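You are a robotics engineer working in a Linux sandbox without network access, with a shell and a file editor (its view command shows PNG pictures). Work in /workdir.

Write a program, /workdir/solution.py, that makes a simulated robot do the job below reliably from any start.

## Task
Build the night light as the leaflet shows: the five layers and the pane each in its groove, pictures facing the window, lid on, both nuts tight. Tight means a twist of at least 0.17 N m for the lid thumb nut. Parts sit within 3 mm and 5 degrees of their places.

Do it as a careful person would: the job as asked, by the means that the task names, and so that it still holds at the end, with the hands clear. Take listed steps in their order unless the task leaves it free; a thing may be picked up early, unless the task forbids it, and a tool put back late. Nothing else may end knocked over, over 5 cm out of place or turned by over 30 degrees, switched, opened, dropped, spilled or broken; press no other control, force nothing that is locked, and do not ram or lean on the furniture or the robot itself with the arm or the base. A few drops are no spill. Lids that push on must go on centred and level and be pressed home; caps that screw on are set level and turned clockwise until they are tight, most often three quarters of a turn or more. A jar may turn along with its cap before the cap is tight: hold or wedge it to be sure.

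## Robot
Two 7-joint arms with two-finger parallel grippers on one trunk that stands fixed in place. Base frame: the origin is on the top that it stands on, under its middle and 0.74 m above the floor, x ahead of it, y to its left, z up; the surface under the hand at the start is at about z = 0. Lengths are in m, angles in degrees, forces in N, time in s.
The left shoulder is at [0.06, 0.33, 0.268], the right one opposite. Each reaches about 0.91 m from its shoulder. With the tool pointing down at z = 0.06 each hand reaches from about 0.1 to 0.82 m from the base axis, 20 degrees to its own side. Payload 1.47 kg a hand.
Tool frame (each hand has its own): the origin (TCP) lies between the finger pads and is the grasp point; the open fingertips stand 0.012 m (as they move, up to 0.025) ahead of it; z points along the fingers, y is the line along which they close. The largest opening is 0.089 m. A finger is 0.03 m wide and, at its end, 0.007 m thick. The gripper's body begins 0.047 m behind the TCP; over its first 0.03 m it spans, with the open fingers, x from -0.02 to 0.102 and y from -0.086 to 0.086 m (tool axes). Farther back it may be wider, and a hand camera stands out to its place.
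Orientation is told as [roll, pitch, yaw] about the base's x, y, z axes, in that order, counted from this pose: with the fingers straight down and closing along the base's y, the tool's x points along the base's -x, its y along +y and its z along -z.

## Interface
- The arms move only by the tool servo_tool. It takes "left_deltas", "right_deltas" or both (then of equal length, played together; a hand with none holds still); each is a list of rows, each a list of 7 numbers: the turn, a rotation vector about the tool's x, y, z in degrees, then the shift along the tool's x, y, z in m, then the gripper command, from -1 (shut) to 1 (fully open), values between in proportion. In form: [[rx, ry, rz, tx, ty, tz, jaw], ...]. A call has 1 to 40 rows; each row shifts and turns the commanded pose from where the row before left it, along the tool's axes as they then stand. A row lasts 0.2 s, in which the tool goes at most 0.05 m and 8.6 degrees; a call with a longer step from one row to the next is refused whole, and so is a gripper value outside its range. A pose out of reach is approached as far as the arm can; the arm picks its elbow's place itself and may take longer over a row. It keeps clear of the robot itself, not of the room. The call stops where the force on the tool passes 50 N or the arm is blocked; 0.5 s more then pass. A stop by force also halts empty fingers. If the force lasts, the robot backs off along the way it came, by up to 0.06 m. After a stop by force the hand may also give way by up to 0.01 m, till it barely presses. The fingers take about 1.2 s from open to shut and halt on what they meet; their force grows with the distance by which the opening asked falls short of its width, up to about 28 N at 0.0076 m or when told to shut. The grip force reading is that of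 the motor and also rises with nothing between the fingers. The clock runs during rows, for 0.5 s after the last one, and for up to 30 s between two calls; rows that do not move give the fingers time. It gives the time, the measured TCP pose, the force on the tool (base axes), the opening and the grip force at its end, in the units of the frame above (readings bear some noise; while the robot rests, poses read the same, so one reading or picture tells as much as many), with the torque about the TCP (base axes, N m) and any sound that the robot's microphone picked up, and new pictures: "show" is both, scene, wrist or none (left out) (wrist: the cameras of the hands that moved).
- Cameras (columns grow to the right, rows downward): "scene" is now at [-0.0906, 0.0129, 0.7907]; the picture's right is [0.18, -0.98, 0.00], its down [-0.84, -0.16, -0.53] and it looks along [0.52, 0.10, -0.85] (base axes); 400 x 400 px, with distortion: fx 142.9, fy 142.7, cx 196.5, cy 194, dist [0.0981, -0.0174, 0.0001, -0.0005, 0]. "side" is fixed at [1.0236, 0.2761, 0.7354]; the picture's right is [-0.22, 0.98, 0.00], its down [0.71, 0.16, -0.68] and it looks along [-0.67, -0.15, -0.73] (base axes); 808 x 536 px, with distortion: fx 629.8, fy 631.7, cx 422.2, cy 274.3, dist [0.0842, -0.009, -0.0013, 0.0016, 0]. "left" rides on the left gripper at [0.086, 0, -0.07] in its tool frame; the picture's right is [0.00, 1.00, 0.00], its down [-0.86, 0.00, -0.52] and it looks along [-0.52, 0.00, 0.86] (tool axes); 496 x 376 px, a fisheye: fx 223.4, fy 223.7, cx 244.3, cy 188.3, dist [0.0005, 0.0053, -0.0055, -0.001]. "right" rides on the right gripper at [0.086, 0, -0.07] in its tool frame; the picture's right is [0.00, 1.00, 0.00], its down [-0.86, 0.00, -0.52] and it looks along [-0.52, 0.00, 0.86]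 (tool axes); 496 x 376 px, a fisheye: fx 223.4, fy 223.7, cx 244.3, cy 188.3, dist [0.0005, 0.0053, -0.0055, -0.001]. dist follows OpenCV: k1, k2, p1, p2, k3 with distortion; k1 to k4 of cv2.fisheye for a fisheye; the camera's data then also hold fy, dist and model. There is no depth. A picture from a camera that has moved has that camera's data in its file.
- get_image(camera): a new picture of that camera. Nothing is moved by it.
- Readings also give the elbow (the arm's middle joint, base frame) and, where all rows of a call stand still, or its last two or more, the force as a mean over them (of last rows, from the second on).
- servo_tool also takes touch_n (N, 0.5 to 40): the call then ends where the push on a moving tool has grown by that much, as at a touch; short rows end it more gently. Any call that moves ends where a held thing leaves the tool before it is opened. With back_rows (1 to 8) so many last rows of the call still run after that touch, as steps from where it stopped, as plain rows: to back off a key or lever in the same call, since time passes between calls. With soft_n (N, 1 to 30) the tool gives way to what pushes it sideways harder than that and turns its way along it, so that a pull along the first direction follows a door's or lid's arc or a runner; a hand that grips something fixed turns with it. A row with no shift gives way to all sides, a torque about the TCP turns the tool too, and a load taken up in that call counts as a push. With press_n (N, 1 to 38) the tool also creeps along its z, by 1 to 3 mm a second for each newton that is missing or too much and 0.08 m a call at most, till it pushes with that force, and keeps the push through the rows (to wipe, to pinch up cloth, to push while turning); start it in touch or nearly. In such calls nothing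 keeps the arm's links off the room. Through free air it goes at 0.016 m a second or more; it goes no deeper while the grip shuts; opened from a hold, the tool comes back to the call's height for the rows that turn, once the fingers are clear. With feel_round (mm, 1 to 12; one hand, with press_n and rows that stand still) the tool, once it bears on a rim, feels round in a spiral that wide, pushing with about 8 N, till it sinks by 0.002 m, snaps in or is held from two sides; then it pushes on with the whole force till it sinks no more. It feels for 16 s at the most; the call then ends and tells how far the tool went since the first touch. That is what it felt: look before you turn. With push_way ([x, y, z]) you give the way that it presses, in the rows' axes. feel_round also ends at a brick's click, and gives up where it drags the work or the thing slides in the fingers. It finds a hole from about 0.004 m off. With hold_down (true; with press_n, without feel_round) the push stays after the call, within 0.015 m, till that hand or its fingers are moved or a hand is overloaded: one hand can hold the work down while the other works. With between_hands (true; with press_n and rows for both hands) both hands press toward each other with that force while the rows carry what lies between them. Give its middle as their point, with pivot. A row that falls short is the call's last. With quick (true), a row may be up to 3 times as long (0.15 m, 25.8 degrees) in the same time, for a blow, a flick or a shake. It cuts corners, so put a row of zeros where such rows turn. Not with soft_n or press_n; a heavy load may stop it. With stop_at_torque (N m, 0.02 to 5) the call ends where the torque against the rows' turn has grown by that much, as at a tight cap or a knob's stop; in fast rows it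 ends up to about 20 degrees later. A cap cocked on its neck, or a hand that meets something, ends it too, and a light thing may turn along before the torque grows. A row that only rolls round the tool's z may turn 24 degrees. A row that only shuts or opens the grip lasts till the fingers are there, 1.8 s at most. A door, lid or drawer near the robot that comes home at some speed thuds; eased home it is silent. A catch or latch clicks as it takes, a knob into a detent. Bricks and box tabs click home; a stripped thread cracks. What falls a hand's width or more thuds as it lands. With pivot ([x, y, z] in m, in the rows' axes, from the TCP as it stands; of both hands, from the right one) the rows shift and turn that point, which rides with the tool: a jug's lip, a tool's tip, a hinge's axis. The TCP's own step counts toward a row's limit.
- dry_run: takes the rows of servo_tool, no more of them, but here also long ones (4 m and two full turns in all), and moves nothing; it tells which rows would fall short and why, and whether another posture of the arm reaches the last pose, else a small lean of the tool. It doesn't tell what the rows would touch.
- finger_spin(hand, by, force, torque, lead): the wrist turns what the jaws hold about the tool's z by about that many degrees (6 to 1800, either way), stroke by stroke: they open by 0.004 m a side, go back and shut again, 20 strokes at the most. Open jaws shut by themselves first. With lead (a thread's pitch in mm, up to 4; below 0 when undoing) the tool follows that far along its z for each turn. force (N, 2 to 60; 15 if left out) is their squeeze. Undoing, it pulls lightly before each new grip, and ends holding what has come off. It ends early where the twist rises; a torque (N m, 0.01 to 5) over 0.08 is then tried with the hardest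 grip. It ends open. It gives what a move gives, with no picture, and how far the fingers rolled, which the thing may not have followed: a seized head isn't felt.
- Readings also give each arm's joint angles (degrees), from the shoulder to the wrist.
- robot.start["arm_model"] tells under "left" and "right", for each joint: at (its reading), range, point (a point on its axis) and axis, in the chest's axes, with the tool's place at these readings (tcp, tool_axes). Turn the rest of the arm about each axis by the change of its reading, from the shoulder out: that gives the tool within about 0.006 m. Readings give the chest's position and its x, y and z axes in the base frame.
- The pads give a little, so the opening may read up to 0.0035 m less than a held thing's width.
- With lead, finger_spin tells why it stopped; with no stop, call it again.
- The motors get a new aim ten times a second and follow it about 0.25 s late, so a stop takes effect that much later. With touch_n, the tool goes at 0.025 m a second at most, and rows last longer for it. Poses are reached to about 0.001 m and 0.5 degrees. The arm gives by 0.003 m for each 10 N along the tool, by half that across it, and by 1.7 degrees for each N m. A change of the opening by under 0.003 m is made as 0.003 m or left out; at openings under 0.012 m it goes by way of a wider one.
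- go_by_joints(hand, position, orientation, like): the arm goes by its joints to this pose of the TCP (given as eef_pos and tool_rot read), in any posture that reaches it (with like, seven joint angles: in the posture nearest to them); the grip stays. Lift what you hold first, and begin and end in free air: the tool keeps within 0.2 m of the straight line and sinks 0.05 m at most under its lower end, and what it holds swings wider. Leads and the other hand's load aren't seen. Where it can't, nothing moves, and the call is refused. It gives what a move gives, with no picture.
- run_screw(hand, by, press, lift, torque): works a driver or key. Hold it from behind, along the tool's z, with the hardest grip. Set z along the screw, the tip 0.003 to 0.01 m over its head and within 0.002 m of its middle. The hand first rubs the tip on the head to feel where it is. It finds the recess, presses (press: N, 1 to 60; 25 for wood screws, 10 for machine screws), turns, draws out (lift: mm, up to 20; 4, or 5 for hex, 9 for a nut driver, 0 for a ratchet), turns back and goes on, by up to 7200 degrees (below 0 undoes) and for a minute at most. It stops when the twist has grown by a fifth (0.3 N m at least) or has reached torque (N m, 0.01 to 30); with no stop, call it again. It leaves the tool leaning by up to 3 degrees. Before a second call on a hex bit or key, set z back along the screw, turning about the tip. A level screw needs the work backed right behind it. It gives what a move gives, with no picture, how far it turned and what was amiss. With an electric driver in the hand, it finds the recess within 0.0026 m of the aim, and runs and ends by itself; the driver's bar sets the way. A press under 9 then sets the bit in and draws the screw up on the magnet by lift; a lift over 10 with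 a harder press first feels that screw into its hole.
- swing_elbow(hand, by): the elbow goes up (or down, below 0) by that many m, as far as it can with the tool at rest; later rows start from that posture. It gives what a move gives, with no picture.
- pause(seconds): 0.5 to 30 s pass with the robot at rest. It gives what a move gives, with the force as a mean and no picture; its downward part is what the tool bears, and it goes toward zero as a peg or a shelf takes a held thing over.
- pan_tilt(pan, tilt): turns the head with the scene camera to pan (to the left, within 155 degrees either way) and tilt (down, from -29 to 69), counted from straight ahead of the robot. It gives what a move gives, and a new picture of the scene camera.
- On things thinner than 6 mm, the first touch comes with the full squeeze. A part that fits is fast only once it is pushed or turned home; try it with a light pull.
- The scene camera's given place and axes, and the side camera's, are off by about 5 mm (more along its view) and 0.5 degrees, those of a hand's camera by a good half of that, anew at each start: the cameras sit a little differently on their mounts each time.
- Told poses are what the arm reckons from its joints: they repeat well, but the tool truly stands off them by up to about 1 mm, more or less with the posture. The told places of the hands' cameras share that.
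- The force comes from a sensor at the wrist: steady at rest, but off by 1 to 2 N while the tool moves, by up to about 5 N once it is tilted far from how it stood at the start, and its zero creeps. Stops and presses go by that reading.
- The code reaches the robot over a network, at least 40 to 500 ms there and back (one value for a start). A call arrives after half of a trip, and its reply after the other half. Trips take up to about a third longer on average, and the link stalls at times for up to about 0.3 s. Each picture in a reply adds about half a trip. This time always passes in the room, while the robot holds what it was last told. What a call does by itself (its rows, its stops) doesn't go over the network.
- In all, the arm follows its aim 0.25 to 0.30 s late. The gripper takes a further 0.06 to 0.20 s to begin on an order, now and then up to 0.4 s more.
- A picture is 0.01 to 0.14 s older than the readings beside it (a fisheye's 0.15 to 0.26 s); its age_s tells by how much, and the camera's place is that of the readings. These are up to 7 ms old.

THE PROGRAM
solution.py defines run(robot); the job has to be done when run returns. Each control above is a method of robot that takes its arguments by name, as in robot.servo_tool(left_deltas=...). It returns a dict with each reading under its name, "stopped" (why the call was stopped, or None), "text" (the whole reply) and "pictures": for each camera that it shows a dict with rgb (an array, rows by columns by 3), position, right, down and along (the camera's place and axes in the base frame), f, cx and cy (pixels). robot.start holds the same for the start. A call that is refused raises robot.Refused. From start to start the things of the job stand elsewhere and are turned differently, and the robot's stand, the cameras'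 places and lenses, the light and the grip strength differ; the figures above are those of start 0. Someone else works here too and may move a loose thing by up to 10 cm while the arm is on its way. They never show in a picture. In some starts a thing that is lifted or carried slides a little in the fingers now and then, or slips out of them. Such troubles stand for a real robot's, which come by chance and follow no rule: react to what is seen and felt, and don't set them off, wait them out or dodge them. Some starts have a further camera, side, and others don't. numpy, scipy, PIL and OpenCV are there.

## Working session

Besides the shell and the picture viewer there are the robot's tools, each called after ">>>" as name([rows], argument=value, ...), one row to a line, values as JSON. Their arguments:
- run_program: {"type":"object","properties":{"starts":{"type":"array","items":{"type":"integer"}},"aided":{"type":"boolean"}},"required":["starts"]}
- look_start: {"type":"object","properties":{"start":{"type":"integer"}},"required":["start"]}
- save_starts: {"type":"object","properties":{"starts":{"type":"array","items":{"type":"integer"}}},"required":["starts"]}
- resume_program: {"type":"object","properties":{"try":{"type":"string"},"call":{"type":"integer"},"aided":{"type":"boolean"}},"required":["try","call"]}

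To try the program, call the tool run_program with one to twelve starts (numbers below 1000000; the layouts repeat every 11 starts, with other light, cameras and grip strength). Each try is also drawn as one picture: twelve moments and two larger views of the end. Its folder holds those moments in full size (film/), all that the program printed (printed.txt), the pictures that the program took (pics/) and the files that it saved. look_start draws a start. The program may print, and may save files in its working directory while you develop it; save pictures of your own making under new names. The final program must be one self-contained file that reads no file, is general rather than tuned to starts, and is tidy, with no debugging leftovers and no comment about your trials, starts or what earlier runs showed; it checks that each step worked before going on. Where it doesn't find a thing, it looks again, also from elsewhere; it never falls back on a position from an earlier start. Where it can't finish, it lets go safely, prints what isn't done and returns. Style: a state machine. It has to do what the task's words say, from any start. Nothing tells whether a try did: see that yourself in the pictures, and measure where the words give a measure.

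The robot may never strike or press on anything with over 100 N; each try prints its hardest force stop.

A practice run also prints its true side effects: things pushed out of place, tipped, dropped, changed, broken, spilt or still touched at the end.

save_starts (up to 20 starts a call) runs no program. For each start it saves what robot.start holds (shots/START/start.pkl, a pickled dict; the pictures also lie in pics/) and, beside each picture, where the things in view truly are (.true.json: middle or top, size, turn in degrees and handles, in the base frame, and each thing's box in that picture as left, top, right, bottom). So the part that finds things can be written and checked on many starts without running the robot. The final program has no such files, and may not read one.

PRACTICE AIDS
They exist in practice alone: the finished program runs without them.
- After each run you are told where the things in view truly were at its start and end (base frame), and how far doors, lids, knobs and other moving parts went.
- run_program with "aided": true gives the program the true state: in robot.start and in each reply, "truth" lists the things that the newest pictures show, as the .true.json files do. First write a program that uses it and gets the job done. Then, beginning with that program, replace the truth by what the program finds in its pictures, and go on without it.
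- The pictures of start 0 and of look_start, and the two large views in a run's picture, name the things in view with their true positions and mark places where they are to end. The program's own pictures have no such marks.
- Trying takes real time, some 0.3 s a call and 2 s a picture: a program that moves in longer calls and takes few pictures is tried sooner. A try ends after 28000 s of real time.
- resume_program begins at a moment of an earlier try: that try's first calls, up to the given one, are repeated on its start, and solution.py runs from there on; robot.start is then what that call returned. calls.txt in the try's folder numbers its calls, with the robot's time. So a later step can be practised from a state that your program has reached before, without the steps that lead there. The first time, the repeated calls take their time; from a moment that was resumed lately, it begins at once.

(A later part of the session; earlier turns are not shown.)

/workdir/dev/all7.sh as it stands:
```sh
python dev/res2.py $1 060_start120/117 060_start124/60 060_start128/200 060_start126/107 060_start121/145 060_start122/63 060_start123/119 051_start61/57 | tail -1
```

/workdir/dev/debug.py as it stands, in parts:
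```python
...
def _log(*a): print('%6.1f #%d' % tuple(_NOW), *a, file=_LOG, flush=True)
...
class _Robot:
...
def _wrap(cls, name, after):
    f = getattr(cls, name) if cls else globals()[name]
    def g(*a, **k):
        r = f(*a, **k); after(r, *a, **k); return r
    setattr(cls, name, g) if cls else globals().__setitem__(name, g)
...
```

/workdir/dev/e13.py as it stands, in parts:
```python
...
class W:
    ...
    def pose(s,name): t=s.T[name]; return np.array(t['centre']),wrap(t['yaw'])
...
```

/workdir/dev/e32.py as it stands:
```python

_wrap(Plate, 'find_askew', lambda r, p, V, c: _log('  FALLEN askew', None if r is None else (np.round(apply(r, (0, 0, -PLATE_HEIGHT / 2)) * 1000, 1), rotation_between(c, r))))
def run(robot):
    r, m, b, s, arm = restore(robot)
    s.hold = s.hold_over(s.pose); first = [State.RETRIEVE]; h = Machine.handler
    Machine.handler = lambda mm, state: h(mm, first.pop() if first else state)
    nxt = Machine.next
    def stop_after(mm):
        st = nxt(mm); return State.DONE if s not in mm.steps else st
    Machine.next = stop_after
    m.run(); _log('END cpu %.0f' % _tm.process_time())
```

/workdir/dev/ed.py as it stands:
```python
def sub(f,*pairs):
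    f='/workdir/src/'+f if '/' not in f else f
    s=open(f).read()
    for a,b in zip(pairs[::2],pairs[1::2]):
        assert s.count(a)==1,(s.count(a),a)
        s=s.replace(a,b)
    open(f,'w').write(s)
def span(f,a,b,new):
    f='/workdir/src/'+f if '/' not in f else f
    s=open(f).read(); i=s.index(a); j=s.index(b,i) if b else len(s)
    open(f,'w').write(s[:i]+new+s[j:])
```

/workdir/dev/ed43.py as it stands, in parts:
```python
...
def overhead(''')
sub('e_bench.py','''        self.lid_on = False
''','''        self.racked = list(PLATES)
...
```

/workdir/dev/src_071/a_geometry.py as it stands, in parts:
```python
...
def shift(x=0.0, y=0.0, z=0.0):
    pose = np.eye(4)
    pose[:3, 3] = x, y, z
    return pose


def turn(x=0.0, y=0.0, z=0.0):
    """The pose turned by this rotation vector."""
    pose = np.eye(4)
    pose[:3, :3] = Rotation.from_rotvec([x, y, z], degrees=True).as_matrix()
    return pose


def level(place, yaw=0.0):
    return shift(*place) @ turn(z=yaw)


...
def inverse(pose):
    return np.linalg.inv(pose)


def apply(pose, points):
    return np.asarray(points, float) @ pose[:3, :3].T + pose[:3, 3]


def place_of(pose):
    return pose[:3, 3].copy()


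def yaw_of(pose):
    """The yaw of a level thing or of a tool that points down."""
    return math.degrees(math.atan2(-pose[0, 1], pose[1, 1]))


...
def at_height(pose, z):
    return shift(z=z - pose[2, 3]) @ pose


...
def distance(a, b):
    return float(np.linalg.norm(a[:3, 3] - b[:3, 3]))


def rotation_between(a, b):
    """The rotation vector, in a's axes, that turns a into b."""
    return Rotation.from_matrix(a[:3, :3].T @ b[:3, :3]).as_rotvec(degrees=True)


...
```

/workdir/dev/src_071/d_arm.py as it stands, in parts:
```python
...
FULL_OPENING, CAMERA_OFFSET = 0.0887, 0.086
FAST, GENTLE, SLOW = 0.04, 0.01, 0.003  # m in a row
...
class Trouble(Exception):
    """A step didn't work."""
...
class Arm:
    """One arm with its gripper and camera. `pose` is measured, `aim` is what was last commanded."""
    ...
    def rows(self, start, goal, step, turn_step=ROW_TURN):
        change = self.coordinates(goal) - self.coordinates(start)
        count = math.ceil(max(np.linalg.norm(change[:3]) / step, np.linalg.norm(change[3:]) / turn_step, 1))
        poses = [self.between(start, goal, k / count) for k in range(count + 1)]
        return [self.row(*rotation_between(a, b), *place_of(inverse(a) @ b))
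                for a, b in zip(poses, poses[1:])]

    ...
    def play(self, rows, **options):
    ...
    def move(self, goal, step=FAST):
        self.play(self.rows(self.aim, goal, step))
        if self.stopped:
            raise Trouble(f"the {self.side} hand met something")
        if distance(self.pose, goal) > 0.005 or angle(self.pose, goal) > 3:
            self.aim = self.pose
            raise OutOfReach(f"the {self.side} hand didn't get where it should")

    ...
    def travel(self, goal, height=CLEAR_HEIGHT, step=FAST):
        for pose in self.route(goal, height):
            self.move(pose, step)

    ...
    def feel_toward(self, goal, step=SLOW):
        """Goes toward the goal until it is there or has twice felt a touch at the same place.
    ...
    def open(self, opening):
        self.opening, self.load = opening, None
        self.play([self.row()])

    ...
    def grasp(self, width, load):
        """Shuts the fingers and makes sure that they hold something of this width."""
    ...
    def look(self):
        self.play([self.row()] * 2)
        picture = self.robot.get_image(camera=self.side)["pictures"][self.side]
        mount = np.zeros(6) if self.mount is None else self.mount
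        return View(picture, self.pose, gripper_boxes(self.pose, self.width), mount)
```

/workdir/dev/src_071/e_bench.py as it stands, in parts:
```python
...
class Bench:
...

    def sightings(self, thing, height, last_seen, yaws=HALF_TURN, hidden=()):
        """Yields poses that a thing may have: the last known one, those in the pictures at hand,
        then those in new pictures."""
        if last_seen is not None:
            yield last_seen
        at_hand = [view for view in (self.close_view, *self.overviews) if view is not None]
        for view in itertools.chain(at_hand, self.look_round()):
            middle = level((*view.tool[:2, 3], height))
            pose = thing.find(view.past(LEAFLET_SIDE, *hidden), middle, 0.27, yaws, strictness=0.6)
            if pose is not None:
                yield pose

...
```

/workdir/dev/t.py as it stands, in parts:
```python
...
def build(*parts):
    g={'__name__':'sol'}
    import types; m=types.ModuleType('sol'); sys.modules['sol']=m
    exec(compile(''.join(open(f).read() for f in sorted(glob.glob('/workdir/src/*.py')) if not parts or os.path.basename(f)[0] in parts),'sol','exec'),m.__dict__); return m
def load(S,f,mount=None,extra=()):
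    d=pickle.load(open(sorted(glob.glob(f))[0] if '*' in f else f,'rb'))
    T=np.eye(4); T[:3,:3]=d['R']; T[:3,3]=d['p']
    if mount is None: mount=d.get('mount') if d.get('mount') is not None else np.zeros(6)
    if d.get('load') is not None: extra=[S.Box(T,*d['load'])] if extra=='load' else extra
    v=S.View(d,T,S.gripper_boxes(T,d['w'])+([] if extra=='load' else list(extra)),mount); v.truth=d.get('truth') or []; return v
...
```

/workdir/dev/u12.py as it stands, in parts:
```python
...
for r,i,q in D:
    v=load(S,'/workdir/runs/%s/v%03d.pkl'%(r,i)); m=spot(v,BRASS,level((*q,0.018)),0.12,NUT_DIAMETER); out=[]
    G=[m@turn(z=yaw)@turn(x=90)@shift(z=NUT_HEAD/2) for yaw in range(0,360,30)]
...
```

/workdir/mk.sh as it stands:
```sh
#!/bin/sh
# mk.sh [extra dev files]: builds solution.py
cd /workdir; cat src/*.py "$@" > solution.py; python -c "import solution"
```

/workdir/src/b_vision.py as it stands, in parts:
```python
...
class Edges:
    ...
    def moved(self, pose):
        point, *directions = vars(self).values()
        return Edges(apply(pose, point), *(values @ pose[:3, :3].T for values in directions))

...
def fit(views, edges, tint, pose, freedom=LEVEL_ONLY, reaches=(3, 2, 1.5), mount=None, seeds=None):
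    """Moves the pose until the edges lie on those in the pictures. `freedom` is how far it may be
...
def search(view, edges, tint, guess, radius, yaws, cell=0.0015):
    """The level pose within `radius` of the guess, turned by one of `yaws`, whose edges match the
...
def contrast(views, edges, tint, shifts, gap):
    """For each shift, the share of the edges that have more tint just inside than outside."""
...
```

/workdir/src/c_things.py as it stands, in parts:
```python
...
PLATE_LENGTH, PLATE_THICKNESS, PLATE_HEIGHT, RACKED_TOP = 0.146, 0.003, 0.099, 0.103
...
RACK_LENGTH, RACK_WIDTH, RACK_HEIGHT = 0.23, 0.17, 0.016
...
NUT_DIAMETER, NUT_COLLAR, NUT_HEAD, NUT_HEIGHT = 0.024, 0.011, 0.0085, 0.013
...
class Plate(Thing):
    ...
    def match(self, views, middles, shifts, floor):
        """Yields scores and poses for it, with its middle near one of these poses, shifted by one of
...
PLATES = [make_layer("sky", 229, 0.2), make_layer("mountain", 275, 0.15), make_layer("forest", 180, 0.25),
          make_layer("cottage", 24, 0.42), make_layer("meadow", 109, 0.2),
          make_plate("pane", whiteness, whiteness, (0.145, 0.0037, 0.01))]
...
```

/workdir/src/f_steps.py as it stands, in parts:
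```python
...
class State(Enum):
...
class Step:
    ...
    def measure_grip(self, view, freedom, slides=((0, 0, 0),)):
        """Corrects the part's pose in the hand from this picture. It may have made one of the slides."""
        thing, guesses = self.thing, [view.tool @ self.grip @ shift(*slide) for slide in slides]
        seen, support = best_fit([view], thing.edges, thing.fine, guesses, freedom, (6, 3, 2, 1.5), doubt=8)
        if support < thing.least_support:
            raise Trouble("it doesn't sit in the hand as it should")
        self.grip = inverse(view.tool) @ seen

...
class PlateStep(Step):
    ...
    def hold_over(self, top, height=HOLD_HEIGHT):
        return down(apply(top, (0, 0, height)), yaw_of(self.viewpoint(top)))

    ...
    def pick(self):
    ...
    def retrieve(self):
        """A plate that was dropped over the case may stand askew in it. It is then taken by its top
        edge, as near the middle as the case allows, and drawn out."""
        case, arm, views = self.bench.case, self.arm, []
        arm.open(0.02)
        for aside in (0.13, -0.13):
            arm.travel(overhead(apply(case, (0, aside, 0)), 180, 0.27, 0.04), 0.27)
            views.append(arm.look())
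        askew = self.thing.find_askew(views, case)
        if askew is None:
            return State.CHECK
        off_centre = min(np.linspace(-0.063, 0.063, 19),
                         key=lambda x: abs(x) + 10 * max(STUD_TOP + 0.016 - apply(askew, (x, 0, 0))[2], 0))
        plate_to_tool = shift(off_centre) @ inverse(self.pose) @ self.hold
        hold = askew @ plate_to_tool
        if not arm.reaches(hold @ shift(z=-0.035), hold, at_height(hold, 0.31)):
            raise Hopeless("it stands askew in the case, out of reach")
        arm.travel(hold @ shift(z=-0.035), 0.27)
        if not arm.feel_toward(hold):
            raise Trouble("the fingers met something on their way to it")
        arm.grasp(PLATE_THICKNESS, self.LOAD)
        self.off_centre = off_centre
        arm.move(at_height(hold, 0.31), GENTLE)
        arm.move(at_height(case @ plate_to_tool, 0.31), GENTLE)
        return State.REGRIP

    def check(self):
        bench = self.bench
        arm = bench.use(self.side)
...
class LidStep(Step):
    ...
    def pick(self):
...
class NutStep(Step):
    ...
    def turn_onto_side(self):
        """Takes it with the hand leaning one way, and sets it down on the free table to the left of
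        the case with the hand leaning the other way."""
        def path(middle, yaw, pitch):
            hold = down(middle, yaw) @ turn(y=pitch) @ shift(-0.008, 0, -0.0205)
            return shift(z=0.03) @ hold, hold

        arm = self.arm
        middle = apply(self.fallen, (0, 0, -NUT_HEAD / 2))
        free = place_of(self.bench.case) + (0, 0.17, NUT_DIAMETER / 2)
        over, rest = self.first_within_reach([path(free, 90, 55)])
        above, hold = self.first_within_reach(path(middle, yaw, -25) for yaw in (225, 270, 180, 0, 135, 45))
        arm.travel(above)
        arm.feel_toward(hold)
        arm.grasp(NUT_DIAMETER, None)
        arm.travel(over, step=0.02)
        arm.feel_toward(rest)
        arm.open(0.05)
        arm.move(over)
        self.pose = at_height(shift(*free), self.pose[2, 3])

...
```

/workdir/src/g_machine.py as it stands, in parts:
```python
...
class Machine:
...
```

```bash
cd /workdir && grep -n "off_centre" src/*.py && sed -n '/def regrip/,/def pick/p' src/f_steps.py
```

```text
src/f_steps.py:126:        self.off_centre = 0.0  # how far from its middle it is held
src/f_steps.py:272:        standing, self.off_centre = self.hold_over(top @ shift(self.off_centre)), 0.0
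src/f_steps.py:332:        off_centre = min(np.linspace(-0.063, 0.063, 19),
src/f_steps.py:334:        plate_to_tool = shift(off_centre) @ inverse(self.pose) @ self.hold
src/f_steps.py:342:        self.off_centre = off_centre
    def regrip(self):
        """Stands the plate on the rack beside its slot, which sets it upright, and takes it anew.
        One that is held by its foot is laid over instead, with its top toward the rack's end."""
        arm = self.arm
        inward = math.copysign(0.011, (inverse(self.pose) @ self.bench.plates_front)[1, 3])
        foot = at_height(self.pose @ shift(y=inward) if self.turning_place is None else self.turning_place,
                         RACK_HEIGHT)
        top = foot @ shift(z=PLATE_HEIGHT)
        hold, self.middle = self.hold_over(top), foot @ shift(z=PLATE_HEIGHT / 2)
        standing, self.off_centre = self.hold_over(top @ shift(self.off_centre)), 0.0
        arm.travel(shift(z=0.03) @ standing, self.carry_height, 0.02)
        arm.feel_toward(shift(z=-0.01) @ standing)
        if self.turning_place is not None:
            self.turning_place, self.middle = None, foot @ shift(y=-PLATE_HEIGHT / 2)
            arm.open(0.02)
            for lean in range(0, 41, 10):
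                arm.move(self.hold_over(foot @ turn(x=lean) @ shift(z=PLATE_HEIGHT) @ turn(x=-lean), 0.013), 0.005)
            return State.FIND
        arm.open(0.008)
        arm.move(hold, SLOW)
        arm.grasp(PLATE_THICKNESS, self.LOAD)
        self.grip = inverse(hold) @ top
        self.measure_grip(arm.look(), self.IN_HAND, [(x / 1000, 0, 0) for x in (0, 3, -3, 6, -6, 9, -9)])
        arm.move(at_height(hold, self.carry_height), GENTLE)
        return State.AIM

    def pick(self):
```

```bash
cd /workdir/dev && python - <<'E'
from ed import *
span('f_steps.py','    def regrip(self):','    def pick(self):\n        arm = self.arm\n        self.hold, self.middle','''    def stand(self, foot, off_centre=0.0):
        """Lowers the plate, which is held so far from its middle, until it stands at this pose."""
        standing = self.hold_over(foot @ shift(off_centre, 0, PLATE_HEIGHT))
        self.arm.travel(shift(z=0.03) @ standing, self.carry_height, 0.02)
        self.arm.feel_toward(shift(z=-0.01) @ standing)

    def take_anew(self, foot):
        """Lets the standing plate settle upright between the fingers, and takes it by its middle."""
        arm, top = self.arm, foot @ shift(z=PLATE_HEIGHT)
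        hold = self.hold_over(top)
        arm.open(0.008)
        arm.move(hold, SLOW)
        arm.grasp(PLATE_THICKNESS, self.LOAD)
        self.grip = inverse(hold) @ top
        self.measure_grip(arm.look(), self.IN_HAND, [(x / 1000, 0, 0) for x in (0, 3, -3, 6, -6, 9, -9)])
        arm.move(at_height(hold, self.carry_height), GENTLE)
        return State.AIM

    def regrip(self):
        """Stands the plate on the rack beside its slot and takes it anew."""
        if self.turning_place is not None:
            return self.lay_over()
        inward = math.copysign(0.011, (inverse(self.pose) @ self.bench.plates_front)[1, 3])
        foot = at_height(self.pose @ shift(y=inward), RACK_HEIGHT)
        self.middle = foot @ shift(z=PLATE_HEIGHT / 2)
        self.stand(foot)
        return self.take_anew(foot)

    def lay_over(self):
        """A plate that is held by its foot is laid on the rack with its top toward the rack's end."""
        edge = at_height(self.turning_place, RACK_HEIGHT)
        self.middle = edge @ shift(z=PLATE_HEIGHT / 2)
        self.stand(edge)
        self.turning_place, self.middle = None, edge @ shift(y=-PLATE_HEIGHT / 2)
        self.arm.open(0.02)
        for lean in range(0, 41, 10):
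            upper = edge @ turn(x=lean) @ shift(z=PLATE_HEIGHT) @ turn(x=-lean)
            self.arm.move(self.hold_over(upper, 0.013), 0.005)
        return State.FIND

''')
sub('f_steps.py','''        self.off_centre = 0.0  # how far from its middle it is held
''','',
'''        self.off_centre = off_centre
''','',
'''        arm.move(at_height(case @ plate_to_tool, 0.31), GENTLE)
        return State.REGRIP
''','''        arm.move(at_height(case @ plate_to_tool, 0.31), GENTLE)
        foot = level(self.bench.free_place(), yaw_of(self.pose))
        self.stand(foot, off_centre)
        return self.take_anew(foot)
''',
'''        free = place_of(self.bench.case) + (0, 0.17, NUT_DIAMETER / 2)
''','''        free = self.bench.free_place() + (0, 0, NUT_DIAMETER / 2)
''',
'''on the free table to the left of
        the case with the hand leaning the other way."""''','''on the free table with the hand
        leaning the other way."""''')
sub('e_bench.py','''    def sightings(self, thing''','''    def free_place(self):
        """A place on the table, to the left of the case, where a part can be set down for a moment."""
        return place_of(self.case) + (0, 0.17, 0)

    def sightings(self, thing''')
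E
cd ..; sh dev/all7.sh dev/e32.py
```

```text
051_start61/57 69.5
```

>>> resume_program(try="060_start122", call=63, aided=true)

```text
start 122: the program ran to its end; ended at 177 s after 45 calls; force stops 0; side effects: none; picture: runs/074_start122/film.png
truly, at the start (base frame, m): night light case middle [0.439, 0.173, 0.066], turned -179.0 degrees; sky layer middle [0.665, 0.138, 0.054], turned -179.0 degrees; mountain layer middle [0.667, 0.024, 0.054], turned -179.0 degrees; forest layer middle [0.664, 0.214, 0.054], turned -179.0 degrees; cottage layer middle [0.666, 0.062, 0.054], turned -179.0 degrees; meadow layer middle [0.664, 0.176, 0.054], turned -179.0 degrees; night light pane middle [0.666, 0.1, 0.054], turned -179.0 degrees; lamp lid middle [0.222, 0.099, 0.03], turned -179.0 degrees; lid thumb nut middle [0.261, 0.209, 0.013], turned 91.0 degrees; lid thumb nut middle [0.181, 0.208, 0.013], turned 91.0 degrees; night light leaflet middle [0.32, -0.144, 0.133], turned 171.0 degrees; lamp lid board middle [0.221, 0.144, 0.008], turned -179.0 degrees; layer rack middle [0.665, 0.119, 0.008], turned -179.0 degrees
truly, at the end (base frame, m): night light case middle [0.439, 0.173, 0.066], turned -179.0 degrees; sky layer middle [0.44, 0.136, 0.062], turned -179.0 degrees; mountain layer middle [0.667, 0.024, 0.054], turned -179.0 degrees; forest layer middle [0.664, 0.214, 0.054], turned -179.0 degrees; cottage layer middle [0.666, 0.062, 0.054], turned -179.0 degrees; meadow layer middle [0.664, 0.176, 0.054], turned -179.0 degrees; night light pane middle [0.666, 0.1, 0.054], turned -179.0 degrees; lamp lid middle [0.222, 0.099, 0.03], turned -179.0 degrees; lid thumb nut middle [0.261, 0.209, 0.013], turned 91.0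 degrees; lid thumb nut middle [0.181, 0.208, 0.013], turned 91.0 degrees; lamp lid board middle [0.221, 0.144, 0.008], turned -179.0 degrees; night light leaflet middle [0.32, -0.144, 0.133], turned 171.0 degrees; layer rack middle [0.665, 0.119, 0.008], turned -179.0 degrees
```

>>> resume_program(try="060_start128", call=200, aided=true)

```text
start 128: the program ran to its end; ended at 425 s after 43 calls; force stops 0; side effects: none; picture: runs/075_start128/film.png
truly, at the start (base frame, m): night light case middle [0.435, 0.118, 0.066], turned 178.0 degrees; sky layer middle [0.67, 0.134, 0.054], turned 180.0 degrees; mountain layer middle [0.67, 0.02, 0.054], turned -180.0 degrees; forest layer middle [0.67, 0.21, 0.054], turned 180.0 degrees; cottage layer middle [0.67, 0.058, 0.054], turned 180.0 degrees; meadow layer middle [0.67, 0.172, 0.054], turned 180.0 degrees; night light pane middle [0.67, 0.096, 0.054], turned 180.0 degrees; lamp lid middle [0.182, 0.103, 0.03], turned 166.0 degrees; lid thumb nut middle [0.247, 0.201, 0.013], turned 76.0 degrees; lid thumb nut middle [0.169, 0.219, 0.013], turned 76.0 degrees; night light leaflet middle [0.407, -0.154, 0.133], turned -178.0 degrees; lamp lid board middle [0.193, 0.147, 0.008], turned 166.0 degrees; layer rack middle [0.67, 0.115, 0.008], turned 180.0 degrees
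truly, at the end (base frame, m): night light case middle [0.435, 0.119, 0.066], turned 178.0 degrees; sky layer middle [0.434, 0.082, 0.062], turned 178.0 degrees; mountain layer middle [0.435, 0.097, 0.062], turned 178.0 degrees; forest layer middle [0.435, 0.112, 0.062], turned 178.0 degrees; cottage layer middle [0.436, 0.127, 0.062], turned 178.0 degrees; meadow layer middle [0.436, 0.142, 0.062], turned 178.0 degrees; night light pane middle [0.67, 0.096, 0.054], turned -180.0 degrees; lamp lid middle [0.182, 0.103, 0.03], turned 166.0 degrees; lid thumb nut middle [0.247, 0.201, 0.013], turned 76.0 degrees; lid thumb nut middle [0.169, 0.219, 0.013], turned 76.0 degrees; lamp lid board middle [0.193, 0.147, 0.008], turned 166.0 degrees; night light leaflet middle [0.407, -0.154, 0.133], turned -178.0 degrees; layer rack middle [0.67, 0.115, 0.008], turned -180.0 degrees
```

```bash
cd /workdir && cat > dev/e33.py <<'E'

def run(robot):
    # simulated drops: each plate is let go once, late in the carry
    r = _Robot(robot); m = Machine(r); rng = np.random.default_rng(int(abs(robot.start['left_joint angles'][0] * 1000 + robot.start['right_joint angles'][0] * 10)))
    first = int(rng.integers(0, 5)); done = set(); move = Arm.move
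    class Stop(Exception): pass
    def dropping(arm, goal, step=FAST):
        s = m.steps[0]; k = 9 - len(m.steps)
        if k > 5: raise Stop
        if arm.load is None or k < first or k in done or step != 0.02: return move(arm, goal, step)
        done.add(k); rows = arm.rows(arm.aim, goal, step); n = int(rng.integers(len(rows) - 2, len(rows) + 3)); rows += [arm.row() for _ in range(4)]
        for row in rows[n - 1:]: row[6] = 2 * 0.007 / FULL_OPENING - 1
        arm.load = None; arm.opening = 0.007; arm.play(rows[:n + 2]); arm.play([arm.row()] * 8); at = _NOW[1]; arm.look()
        t = [t for t in r.reply['truth'] if t['name'].endswith(s.name)]
        t = t and (np.round(apply(inverse(m.bench.case), t[0]['centre']) * 1000), t[0]['tilt'])
        print('DROP', s.name[:4], n - len(rows) + 4, t, 'call', at)
        raise Trouble('dropped')
    Arm.move = dropping
    try: m.run()
    except Stop: print('ALL IN')
_wrap(Plate, 'find_askew', lambda r, p, V, c: _log('  FALLEN askew', None if r is None else (np.round(apply(r, (0, 0, -PLATE_HEIGHT / 2)) * 1000, 1), rotation_between(c, r))))
E
./mk.sh dev/debug.py dev/e33.py
```

```text
(no output)
```

>>> run_program(starts=[132,133,134,135,136,137], aided=true)

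```text
start 132: the program ran to its end; ended at 417 s after 282 calls; force stops 0; side effects: none; picture: runs/076_start132/film.png
truly, at the start (base frame, m): night light case middle [0.457, 0.146, 0.066], turned 177.0 degrees; sky layer middle [0.67, 0.134, 0.054], turned 180.0 degrees; mountain layer middle [0.67, 0.02, 0.054], turned -180.0 degrees; forest layer middle [0.67, 0.21, 0.054], turned 180.0 degrees; cottage layer middle [0.67, 0.058, 0.054], turned 180.0 degrees; meadow layer middle [0.67, 0.172, 0.054], turned 180.0 degrees; night light pane middle [0.67, 0.096, 0.054], turned 180.0 degrees; lamp lid middle [0.184, 0.079, 0.03], turned 167.0 degrees; lid thumb nut middle [0.247, 0.178, 0.013], turned 77.0 degrees; lid thumb nut middle [0.168, 0.195, 0.013], turned 77.0 degrees; night light leaflet middle [0.458, -0.155, 0.133], turned 172.0 degrees; lamp lid board middle [0.193, 0.123, 0.008], turned 167.0 degrees; layer rack middle [0.67, 0.115, 0.008], turned 180.0 degrees
truly, at the end (base frame, m): night light case middle [0.457, 0.145, 0.066], turned 177.0 degrees; sky layer middle [0.456, 0.107, 0.062], turned 177.0 degrees; mountain layer middle [0.456, 0.123, 0.062], turned 177.0 degrees; forest layer middle [0.457, 0.138, 0.062], turned 177.0 degrees; cottage layer middle [0.457, 0.153, 0.062], turned 177.0 degrees; meadow layer middle [0.458, 0.168, 0.062], turned 177.0 degrees; night light pane middle [0.458, 0.182, 0.062], turned 177.0 degrees; lamp lid middle [0.184, 0.079, 0.03], turned 167.0 degrees; lid thumb nut middle [0.247, 0.178, 0.013], turned 77.0 degrees; lid thumb nut middle [0.168, 0.195, 0.013], turned 77.0 degrees; night light leaflet middle [0.458, -0.155, 0.133], turned 172.0 degrees
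DROP cott 0 (array([ 14.,   4., 127.]), 39) call 140
cottage layer, AIM: dropped
DROP mead -2 (array([ 10.,  25., 127.]), 42) call 195
meadow layer, AIM: dropped
DROP pane 2 (array([-0., 39., 62.]), 0) call 251
pane, AIM: dropped
pane, RETRIEVE: the fingers didn't get hold of it
ALL IN

start 133: the program ran to its end; ended at 544 s after 342 calls; force stops 0; side effects: none; picture: runs/076_start133/film.png
truly, at the start (base frame, m): night light case middle [0.439, 0.173, 0.066], turned -179.0 degrees; sky layer middle [0.665, 0.138, 0.054], turned -179.0 degrees; mountain layer middle [0.667, 0.024, 0.054], turned -179.0 degrees; forest layer middle [0.664, 0.214, 0.054], turned -179.0 degrees; cottage layer middle [0.666, 0.062, 0.054], turned -179.0 degrees; meadow layer middle [0.664, 0.176, 0.054], turned -179.0 degrees; night light pane middle [0.666, 0.1, 0.054], turned -179.0 degrees; lamp lid middle [0.222, 0.099, 0.03], turned -179.0 degrees; lid thumb nut middle [0.261, 0.209, 0.013], turned 91.0 degrees; lid thumb nut middle [0.181, 0.208, 0.013], turned 91.0 degrees; night light leaflet middle [0.32, -0.144, 0.133], turned 171.0 degrees; lamp lid board middle [0.221, 0.144, 0.008], turned -179.0 degrees; layer rack middle [0.665, 0.119, 0.008], turned -179.0 degrees
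truly, at the end (base frame, m): night light case middle [0.397, 0.173, 0.069], turned -176.0 degrees; sky layer middle [0.4, 0.135, 0.065], turned -176.0 degrees; mountain layer middle [0.398, 0.15, 0.065], turned -176.0 degrees; forest layer middle [0.397, 0.165, 0.065], turned -176.0 degrees; cottage layer middle [0.396, 0.18, 0.065], turned -175.0 degrees; meadow layer middle [0.394, 0.194, 0.065], turned -176.0 degrees; night light pane middle [0.395, 0.21, 0.065], turned -176.0 degrees; lamp lid middle [0.222, 0.093, 0.03], turned -175.0 degrees; lid thumb nut middle [0.261, 0.209, 0.013], turned 91.0 degrees; lid thumb nut middle [0.181, 0.208, 0.013], turned 91.0 degrees; night light leaflet middle [0.32, -0.144, 0.133], turned 171.0 degrees
DROP cott -2 (array([ 13., -15., 130.]), 40) call 144
cottage layer, AIM: dropped
DROP mead -2 (array([ 5., 24., 98.]), 61) call 205
meadow layer, AIM: dropped
meadow layer, AIM: the case has moved
DROP pane -2 (array([ 11.,  16., 132.]), 34) call 288
pane, AIM: dropped
ALL IN

start 134: the program ran to its end; ended at 649 s after 531 calls; force stops 0; side effects: none; picture: runs/076_start134/film.png
truly, at the start (base frame, m): night light case middle [0.456, 0.124, 0.066], turned 165.0 degrees; sky layer middle [0.67, 0.134, 0.054], turned 180.0 degrees; mountain layer middle [0.67, 0.02, 0.054], turned -180.0 degrees; forest layer middle [0.67, 0.21, 0.054], turned 180.0 degrees; cottage layer middle [0.67, 0.058, 0.054], turned 180.0 degrees; meadow layer middle [0.67, 0.172, 0.054], turned 180.0 degrees; night light pane middle [0.67, 0.096, 0.054], turned 180.0 degrees; lamp lid middle [0.166, 0.101, 0.03], turned 169.0 degrees; lid thumb nut middle [0.226, 0.201, 0.013], turned 79.0 degrees;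 lid thumb nut middle [0.148, 0.217, 0.013], turned 79.0 degrees; night light leaflet middle [0.355, -0.159, 0.133], turned 167.0 degrees; layer rack middle [0.67, 0.115, 0.008], turned 180.0 degrees; lamp lid board middle [0.175, 0.145, 0.008], turned 169.0 degrees
truly, at the end (base frame, m): night light case middle [0.456, 0.124, 0.066], turned 165.0 degrees; sky layer middle [0.447, 0.088, 0.062], turned 164.0 degrees; mountain layer middle [0.437, 0.008, 0.002], turned 161.0 degrees; forest layer middle [0.67, 0.21, 0.054], turned 180.0 degrees; cottage layer middle [0.67, 0.058, 0.054], turned 180.0 degrees; meadow layer middle [0.67, 0.172, 0.054], turned 180.0 degrees; night light pane middle [0.67, 0.096, 0.054], turned 180.0 degrees; lamp lid middle [0.166, 0.101, 0.03], turned 169.0 degrees; lid thumb nut middle [0.226, 0.201, 0.013], turned 79.0 degrees; lid thumb nut middle [0.148, 0.217, 0.013], turned 79.0 degrees; night light leaflet middle [0.355, -0.159, 0.133], turned 167.0 degrees
DROP moun 1 (array([  13., -118.,    2.]), 90) call 92
mountain layer, AIM: dropped
mountain layer, CHECK: it isn't home in its groove
mountain layer, FIND: the left hand finds no mountain layer within its reach
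mountain layer, FIND: the left hand finds no mountain layer within its reach
mountain layer, FIND: the left hand finds no mountain layer within its reach
mountain layer, FIND: the left hand finds no mountain layer within its reach
mountain layer, FIND: the left hand finds no mountain layer within its reach
mountain layer, FIND: the left hand finds no mountain layer within its reach
mountain layer, FIND: the left hand finds no mountain layer within its reach
Not done: mountain layer, forest layer, cottage layer, meadow layer, pane, lid, first nut, second nut

start 135: the program ran to its end; ended at 689 s after 418 calls; force stops 0; side effects: none; picture: runs/076_start135/film.png
truly, at the start (base frame, m): night light case middle [0.462, 0.128, 0.066], turned -162.0 degrees; sky layer middle [0.67, 0.138, 0.054], turned -179.0 degrees; mountain layer middle [0.672, 0.024, 0.054], turned -179.0 degrees; forest layer middle [0.668, 0.214, 0.054], turned -179.0 degrees; cottage layer middle [0.671, 0.062, 0.054], turned -179.0 degrees; meadow layer middle [0.669, 0.176, 0.054], turned -179.0 degrees; night light pane middle [0.671, 0.1, 0.054], turned -179.0 degrees; lamp lid middle [0.24, 0.124, 0.03], turned -174.0 degrees; lid thumb nut middle [0.268, 0.238, 0.013], turned 96.0 degrees; lid thumb nut middle [0.189, 0.229, 0.013], turned 96.0 degrees; night light leaflet middle [0.422, -0.155, 0.133], turned -175.0 degrees; lamp lid board middle [0.235, 0.169, 0.008], turned -174.0 degrees; layer rack middle [0.67, 0.119, 0.008], turned -179.0 degrees
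truly, at the end (base frame, m): night light case middle [0.463, 0.126, 0.066], turned -163.0 degrees; sky layer middle [0.475, 0.09, 0.062], turned -163.0 degrees; mountain layer middle [0.47, 0.104, 0.062], turned -163.0 degrees; forest layer middle [0.465, 0.119, 0.062], turned -162.0 degrees; cottage layer middle [0.46, 0.133, 0.062], turned -163.0 degrees; meadow layer middle [0.456, 0.147, 0.062], turned -163.0 degrees; night light pane middle [0.654, 0.054, 0.018], turned -179.0 degrees; lamp lid middle [0.24, 0.124, 0.03], turned -174.0 degrees; lid thumb nut middle [0.268, 0.238, 0.013], turned 96.0 degrees; lid thumb nut middle [0.189, 0.229, 0.013], turned 96.0 degrees; night light leaflet middle [0.422, -0.155, 0.133], turned -175.0 degrees
DROP moun 0 (array([ -1., -22.,  62.]), 0) call 84
mountain layer, AIM: dropped
DROP fore -2 (array([ 2., -2., 98.]), 64) call 112
forest layer, AIM: dropped
DROP cott -1 (array([ 10., -10., 130.]), 38) call 175
cottage layer, AIM: dropped
DROP mead 0 (array([-14.,  39.,  82.]), 90) call 233
meadow layer, AIM: dropped
DROP pane -2 (array([ 10.,   9., 129.]), 38) call 287
pane, AIM: dropped
pane, RETRIEVE: it doesn't sit in the hand as it should
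pane, REGRIP: it doesn't sit in the hand as it should
pane, REGRIP: it doesn't sit in the hand as it should
pane, REGRIP: it doesn't sit in the hand as it should
pane, REGRIP: it doesn't sit in the hand as it should
pane, REGRIP: it doesn't sit in the hand as it should
pane, REGRIP: it doesn't sit in the hand as it should
pane, REGRIP: it doesn't sit in the hand as it should
pane, REGRIP: it doesn't sit in the hand as it should
pane, REGRIP: it doesn't sit in the hand as it should
pane, REGRIP: it doesn't sit in the hand as it should
Not done: pane, lid, first nut, second nut

start 136: the program ran to its end; ended at 961 s after 545 calls; force stops 0; side effects: none; picture: runs/076_start136/film.png
truly, at the start (base frame, m): night light case middle [0.453, 0.132, 0.066], turned 150.0 degrees; sky layer middle [0.67, 0.134, 0.054], turned -180.0 degrees; mountain layer middle [0.67, 0.02, 0.054], turned -180.0 degrees; forest layer middle [0.67, 0.21, 0.054], turned -180.0 degrees; cottage layer middle [0.67, 0.058, 0.054], turned -180.0 degrees; meadow layer middle [0.67, 0.172, 0.054], turned -180.0 degrees; night light pane middle [0.67, 0.096, 0.054], turned -180.0 degrees; lamp lid middle [0.206, 0.102, 0.03], turned -171.0 degrees; lid thumb nut middle [0.228, 0.217, 0.013], turned 99.0 degrees; lid thumb nut middle [0.149, 0.204, 0.013], turned 99.0 degrees; night light leaflet middle [0.421, -0.16, 0.133], turned -180.0 degrees; lamp lid board middle [0.199, 0.147, 0.008], turned -171.0 degrees; layer rack middle [0.67, 0.115, 0.008], turned -180.0 degrees
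truly, at the end (base frame, m): night light case middle [0.453, 0.132, 0.066], turned 150.0 degrees; sky layer middle [0.478, 0.157, 0.08], turned -120.0 degrees; mountain layer middle [0.441, 0.112, 0.062], turned 150.0 degrees; forest layer middle [0.449, 0.125, 0.062], turned 150.0 degrees; cottage layer middle [0.456, 0.138, 0.073], turned 150.0 degrees; meadow layer middle [0.67, 0.172, 0.054], turned 180.0 degrees; night light pane middle [0.67, 0.096, 0.054], turned 180.0 degrees; lamp lid middle [0.206, 0.102, 0.03], turned -171.0 degrees; lid thumb nut middle [0.228, 0.217, 0.013], turned 99.0 degrees; lid thumb nut middle [0.149, 0.204, 0.013], turned 99.0 degrees; night light leaflet middle [0.421, -0.16, 0.133], turned -180.0 degrees
DROP sky  -1 (array([ 9., 14., 70.]), 90) call 60
sky layer, AIM: dropped
DROP moun -1 (array([  2., -16., 128.]), 33) call 86
mountain layer, AIM: dropped
DROP fore 2 (array([-1., -8., 89.]), 0) call 139
forest layer, AIM: dropped
DROP cott -1 (array([  9.,  20., 124.]), 42) call 197
cottage layer, AIM: dropped
cottage layer, CHECK: it isn't home in its groove
cottage layer, FIND: the left hand finds no cottage layer within its reach
cottage layer, FIND: the left hand finds no cottage layer within its reach
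cottage layer, FIND: the left hand finds no cottage layer within its reach
cottage layer, FIND: the left hand finds no cottage layer within its reach
cottage layer, FIND: the left hand finds no cottage layer within its reach
cottage layer, FIND: the left hand finds no cottage layer within its reach
cottage layer, FIND: the left hand finds no cottage layer within its reach
Not done: cottage layer, meadow layer, pane, lid, first nut, second nut

start 137: the program ran to its end; ended at 461 s after 285 calls; force stops 0; side effects: none; picture: runs/076_start137/film.png
truly, at the start (base frame, m): night light case middle [0.449, 0.146, 0.066], turned -167.0 degrees; sky layer middle [0.67, 0.134, 0.054], turned 180.0 degrees; mountain layer middle [0.67, 0.02, 0.054], turned -180.0 degrees; forest layer middle [0.67, 0.21, 0.054], turned 180.0 degrees; cottage layer middle [0.67, 0.058, 0.054], turned 180.0 degrees; meadow layer middle [0.67, 0.172, 0.054], turned 180.0 degrees; night light pane middle [0.67, 0.096, 0.054], turned 180.0 degrees; lamp lid middle [0.18, 0.067, 0.03], turned 171.0 degrees; lid thumb nut middle [0.237, 0.17, 0.013], turned 81.0 degrees; lid thumb nut middle [0.157, 0.182, 0.013], turned 81.0 degrees; night light leaflet middle [0.495, -0.162, 0.133], turned 171.0 degrees; lamp lid board middle [0.187, 0.112, 0.008], turned 171.0 degrees
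truly, at the end (base frame, m): night light case middle [0.449, 0.146, 0.066], turned -167.0 degrees; sky layer middle [0.458, 0.109, 0.062], turned -167.0 degrees; mountain layer middle [0.454, 0.124, 0.062], turned -166.0 degrees; forest layer middle [0.451, 0.138, 0.062], turned -167.0 degrees; cottage layer middle [0.447, 0.153, 0.062], turned -167.0 degrees; meadow layer middle [0.443, 0.168, 0.062], turned -167.0 degrees; night light pane middle [0.44, 0.182, 0.062], turned -167.0 degrees; lamp lid middle [0.18, 0.067, 0.03], turned 171.0 degrees; lid thumb nut middle [0.237, 0.17, 0.013], turned 81.0 degrees; lid thumb nut middle [0.157, 0.182, 0.013], turned 81.0 degrees; night light leaflet middle [0.495, -0.162, 0.133], turned 171.0 degrees
DROP cott -1 (array([ -2.,  -2., 131.]), 28) call 145
cottage layer, AIM: dropped
DROP mead 0 (array([-21.,  23.,  85.]), 90) call 205
meadow layer, AIM: dropped
DROP pane 1 (array([ 0., 38., 62.]), 0) call 268
pane, AIM: dropped
ALL IN
```

```bash
cd /workdir; awk -F'#' '{split($2,a," "); if (a[1]>=60 && a[1]<=75) print}' runs/076_start136/log.txt | grep -v "TRUTH \(nut\|lamp\|layer\|yell\)" | cut -c1-170 | head -30; echo; awk -F'#' '{split($2,a," "); if (a[1]>=205 && a[1]<=226) print}' runs/076_start133/log.txt | grep -v "TRUTH \(nut\|lamp\|layer\|yell\|sky\|moun\|fore\|cott\)" | cut -c1-170 | head -40; echo; awk -F'#' '{split($2,a," "); if (a[1]>=287 && a[1]<=312) print}' runs/076_start135/log.txt | grep -v "TRUTH \(nut\|lamp\|layer\|yell\|sky\|moun\|fore\|cott\)" | cut -c1-170 | head -36
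```

```text
  90.9 #60       TRUTH sky layer (0.468, 0.14, 0.07) -120.0 90
  92.1 #62   look 12 left [434.4  99.1 249.9] y150.3 r[0.2 0.1]
  92.1 #62 TROUBLE dropped -> RETRIEVE
  92.1 #62 sky layer RETRIEVE
  94.1 #63     jaws 0.02 0.02 T 0.0
  99.7 #67   look 13 left [472.1 244.3 269.8] y179.8 r[0.1 0.1]
 103.8 #70   look 14 left [342.1  19.3 269.5] y179.8 r[0.1 0.1]
 103.8 #70   FALLEN askew None
 103.8 #70 sky layer CHECK
 116.3 #73   look 15 left [394.4 122.2 195.5] y149.9 r[-0.1  0.1]
 116.3 #73     fit case [15] [453.4 131.7  -0.3] y-29.9 r[0. 0.] sup 0.85 
 116.3 #73     fit sky layer [15] [435.2  99.  113.8] y-29.9 r[0. 0.] sup 0.53 
 116.3 #73 sky layer NEXT
 116.3 #73 mountain layer FIND
 118.4 #74     jaws 0.024 0.0239 T -0.01
 118.4 #74     fit mountain layer [9] [670.3  19.4 103. ] y0.1 r[0. 0.] sup 1.00 

 333.9 #207   look 32 left [439.2 195.5 248.9] y-179.2 r[0.2 0.3]
 333.9 #207 TROUBLE dropped -> RETRIEVE
 333.9 #207 meadow layer RETRIEVE
 335.8 #208     jaws 0.02 0.0204 T 0.0
 340.1 #212   look 33 left [391.8 302.7 268.5] y-179.8 r[0.2 0.1]
 345.4 #215   look 34 left [394.9  43.2 268.9] y-179.8 r[0.2 0.2]
 345.4 #215   FALLEN askew (array([443.7, 195.7,  98.4]), array([ -5.36, -60.15,   1.53]))
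 360.1 #219     felt True [413.  201.5 155.1] y179.5 r[60.   5.4] goal z 156.6
 361.7 #220     jaws 0.0 0.0029 T -0.11
 365.6 #221       TRUTH night light case (0.396, 0.173, 0.069) -175.0 2
 365.6 #221       TRUTH meadow layer (0.445, 0.196, 0.252) -170.0 62
 368.2 #222       TRUTH meadow layer (0.442, 0.172, 0.253) -179.0 1
 370.9 #223       TRUTH meadow layer (0.441, 0.343, 0.193) -179.0 1
 372.9 #224       TRUTH meadow layer (0.441, 0.343, 0.078) -179.0 1
 376.0 #225     stop [0.4746, 0.3432, 0.1062] [0.1, 0.1, -179.2] F [0.3, -0.2, 0.8] [0.02, 0.14, 0.01] w 0.0029 J7 -1.7 stopped in row 12 (left hand): the force on the to
 376.0 #225       TRUTH meadow layer (0.441, 0.343, 0.051) -179.0 1
 377.3 #226     stop [0.4753, 0.3429, 0.1056] [0.1, -0.2, -179.2] F [0.2, -0.1, 0.3] [0.02, 0.02, 0.0] w 0.0029 J7 -2.2 stopped in row 3 (left hand): the force on the too
 377.3 #226       TRUTH meadow layer (0.441, 0.343, 0.05) -179.0 0
 377.3 #226     felt False [475.3 342.9 105.6] y-179.2 r[-0.2  0.1] goal z 96.0

 486.5 #287       TRUTH night light pane (0.468, 0.139, 0.129) -174.0 38
 487.7 #289   look 45 left [449.8 162.3 249.8] y-161.1 r[-0.1  0.1]
 487.7 #289 TROUBLE dropped -> RETRIEVE
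 487.7 #289 pane RETRIEVE
 489.1 #290     jaws 0.02 0.0196 T 0.0
 492.6 #294   look 46 left [373.6 250.1 270.2] y-180.0 r[-0.3  0.1]
 497.7 #297   look 47 left [458.3   4.3 270.6] y-180.0 r[-0.3  0.1]
 497.7 #297   FALLEN askew (array([482.7, 136.1, 139.1]), array([  8.45, -35.76,  -9.2 ]))
 509.5 #301     felt True [452.5 120.8 184.5] y-167.1 r[ 34.6 -10.8] goal z 184.4
 511.1 #302       TRUTH night light case (0.462, 0.126, 0.066) -162.0 0
 511.1 #302       TRUTH night light pane (0.468, 0.138, 0.129) -174.0 38
 511.1 #302     jaws 0.0 0.0032 T 0.34
 514.4 #303       TRUTH night light case (0.463, 0.126, 0.066) -163.0 0
 514.4 #303       TRUTH night light pane (0.469, 0.135, 0.254) -175.0 37
 516.1 #304       TRUTH night light pane (0.446, 0.122, 0.253) -161.0 0
 518.9 #305       TRUTH night light pane (0.445, 0.297, 0.192) -179.0 0
 520.8 #306       TRUTH night light pane (0.445, 0.297, 0.078) -179.0 0
 524.0 #307     stop [0.4626, 0.2972, 0.1065] [0.1, -0.3, -178.8] F [-0.2, 0.4, 0.4] [-0.08, 0.09, 0.0] w 0.0027 J7 5.6 stopped in row 12 (left hand): the force on the to
 524.0 #307       TRUTH night light pane (0.445, 0.297, 0.05) -179.0 0
 525.2 #308     stop [0.4623, 0.2971, 0.1065] [0.0, -0.2, -178.8] F [0.4, 0.5, -0.4] [-0.09, 0.06, 0.01] w 0.0027 J7 5.8 stopped in row 3 (left hand): the force on the to
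 525.2 #308       TRUTH night light pane (0.444, 0.297, 0.05) -179.0 0
 525.2 #308     felt False [462.3 297.1 106.5] y-178.8 r[-0.2  0. ] goal z 96.0
 526.7 #309     jaws 0.008 0.008 T 0.0
 529.1 #311     jaws 0.0 0.0027 T 0.0
```

```bash
cd /workdir/dev && cat > a.py <<'E'
from t import *
import re
S=build('a','b','c')
pos={};neg={}
for f in sorted(glob.glob('/workdir/runs/05[19]*/log.txt')+glob.glob('/workdir/runs/060*/log.txt')+glob.glob('/workdir/runs/076*/log.txt')):
    st=None; case=None
    for l in open(f):
        m=re.match(r'\s*[\d.]+ #\d+ (.*) (FIND|PICK|AIM|PLACE|CHECK|NEXT|RIGHT|REGRIP|RUN_DOWN|TIGHTEN|PUT_BACK|RETRIEVE)$',l.strip('\n'))
        if m: st=m.groups()
        m=re.search(r'fit case \[(\d+)\] \[([^\]]*)\] y(\S+)',l)
        if m: p=[float(x)/1000 for x in m[2].split()]; case=S.level((p[0],p[1],0),float(m[3]))
        m=re.search(r'fit (.*?) \[(\d+)\].*sup ([\d.]+)',l)
        if m and st and st[1]=='CHECK' and ('layer' in m[1] or 'pane' in m[1]):
            v=load(S,os.path.dirname(f)+'/v%03d.pkl'%int(m[2])); k=[P.name for P in S.PLATES].index(m[1]); run=f.split('/')[-2]
            home=(run,k) not in (('076_start136',0),('051_start61',0),('076_start134',1),('076_start136',3))
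            for j,g,ok in ((k,k,home),(k+1,k+1,False),(k+2,k+1,False),(0,k+1,False)):
                if max(j,g)>5: continue
                P=S.PLATES[j]; seat=case@S.shift(0,(g-2.5)*.015,.111)
                p,s=S.fit([v],P.edges,P.fine,seat,(1e3,1e3,10,0,0,1e3),(5,3,2,1.5))
                c=S.contrast([v],P.outline.moved(p),P.fine,np.zeros((1,3)),.0015)[0]
                if S.distance(p,seat)>.005 and not ok: continue
                (pos if ok else neg).setdefault(P.name,[]).append((round(float(s),2),round(float(c),2),run[-3:]))
for n in pos:
    print(n,len(pos[n]),'pos by support',sorted(pos[n])[:2],'by contrast',sorted(pos[n],key=lambda x:x[1])[:3])
    print('     neg',len(neg[n]),sorted(neg[n])[-3:],sorted(neg[n],key=lambda x:x[1])[-3:])
E
python a.py
```

```text
sky layer 35 pos by support [(0.93, 1.0, 't68'), (0.97, 1.0, '121')] by contrast [(0.98, 1.0, 't52'), (1.0, 1.0, 't53'), (1.0, 1.0, 't54')]
     neg 102 [(0.6, -0.07, 't60'), (0.65, -0.19, '133'), (0.69, -0.17, 't65')] [(0.29, 0.06, '136'), (0.0, 0.15, 't61'), (0.53, 0.21, '136')]
mountain layer 35 pos by support [(0.64, 0.77, '127'), (0.78, 0.96, '136')] by contrast [(0.64, 0.77, '127'), (0.78, 0.96, '136'), (0.83, 0.99, 't63')]
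     neg 24 [(0.06, 0.01, '120'), (0.31, 0.09, 't53'), (0.33, 0.02, '128')] [(0.03, 0.02, 't60'), (0.33, 0.02, '128'), (0.31, 0.09, 't53')]
forest layer 31 pos by support [(0.78, 0.95, '136'), (0.96, 1.0, 't63')] by contrast [(0.78, 0.95, '136'), (1.0, 1.0, 't52'), (1.0, 1.0, 't53')]
     neg 54 [(0.38, 0.03, 't62'), (0.38, 0.07, '129'), (0.51, 0.11, '136')] [(0.38, 0.07, '129'), (0.31, 0.08, 't61'), (0.51, 0.11, '136')]
cottage layer 27 pos by support [(0.96, 1.0, 't74'), (0.99, 1.0, 't59')] by contrast [(1.0, 1.0, 't52'), (1.0, 1.0, 't53'), (1.0, 1.0, 't54')]
     neg 43 [(0.06, -0.2, 't67'), (0.06, -0.18, 't55'), (0.06, -0.07, 't52')] [(0.06, -0.07, 't52'), (0.05, -0.04, 't56'), (0.04, 0.02, 't69')]
meadow layer 26 pos by support [(0.99, 1.0, 't63'), (1.0, 1.0, '129')] by contrast [(1.0, 1.0, 't52'), (1.0, 1.0, 't53'), (1.0, 1.0, 't54')]
     neg 42 [(0.24, -0.08, 't56'), (0.35, -0.39, '130'), (0.4, -0.44, '137')] [(0.0, -0.09, 't74'), (0.0, -0.08, 't54'), (0.24, -0.08, 't56')]
pane 24 pos by support [(0.99, 1.0, 't56'), (0.99, 1.0, 't59')] by contrast [(1.0, 0.99, '133'), (1.0, 1.0, 't52'), (1.0, 1.0, 't53')]
     neg 31 [(0.5, -0.22, 't56'), (0.5, -0.2, 't56'), (0.52, -0.35, 't67')] [(0.36, -0.14, 't57'), (0.03, -0.11, 't68'), (0.39, -0.02, '129')]
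```

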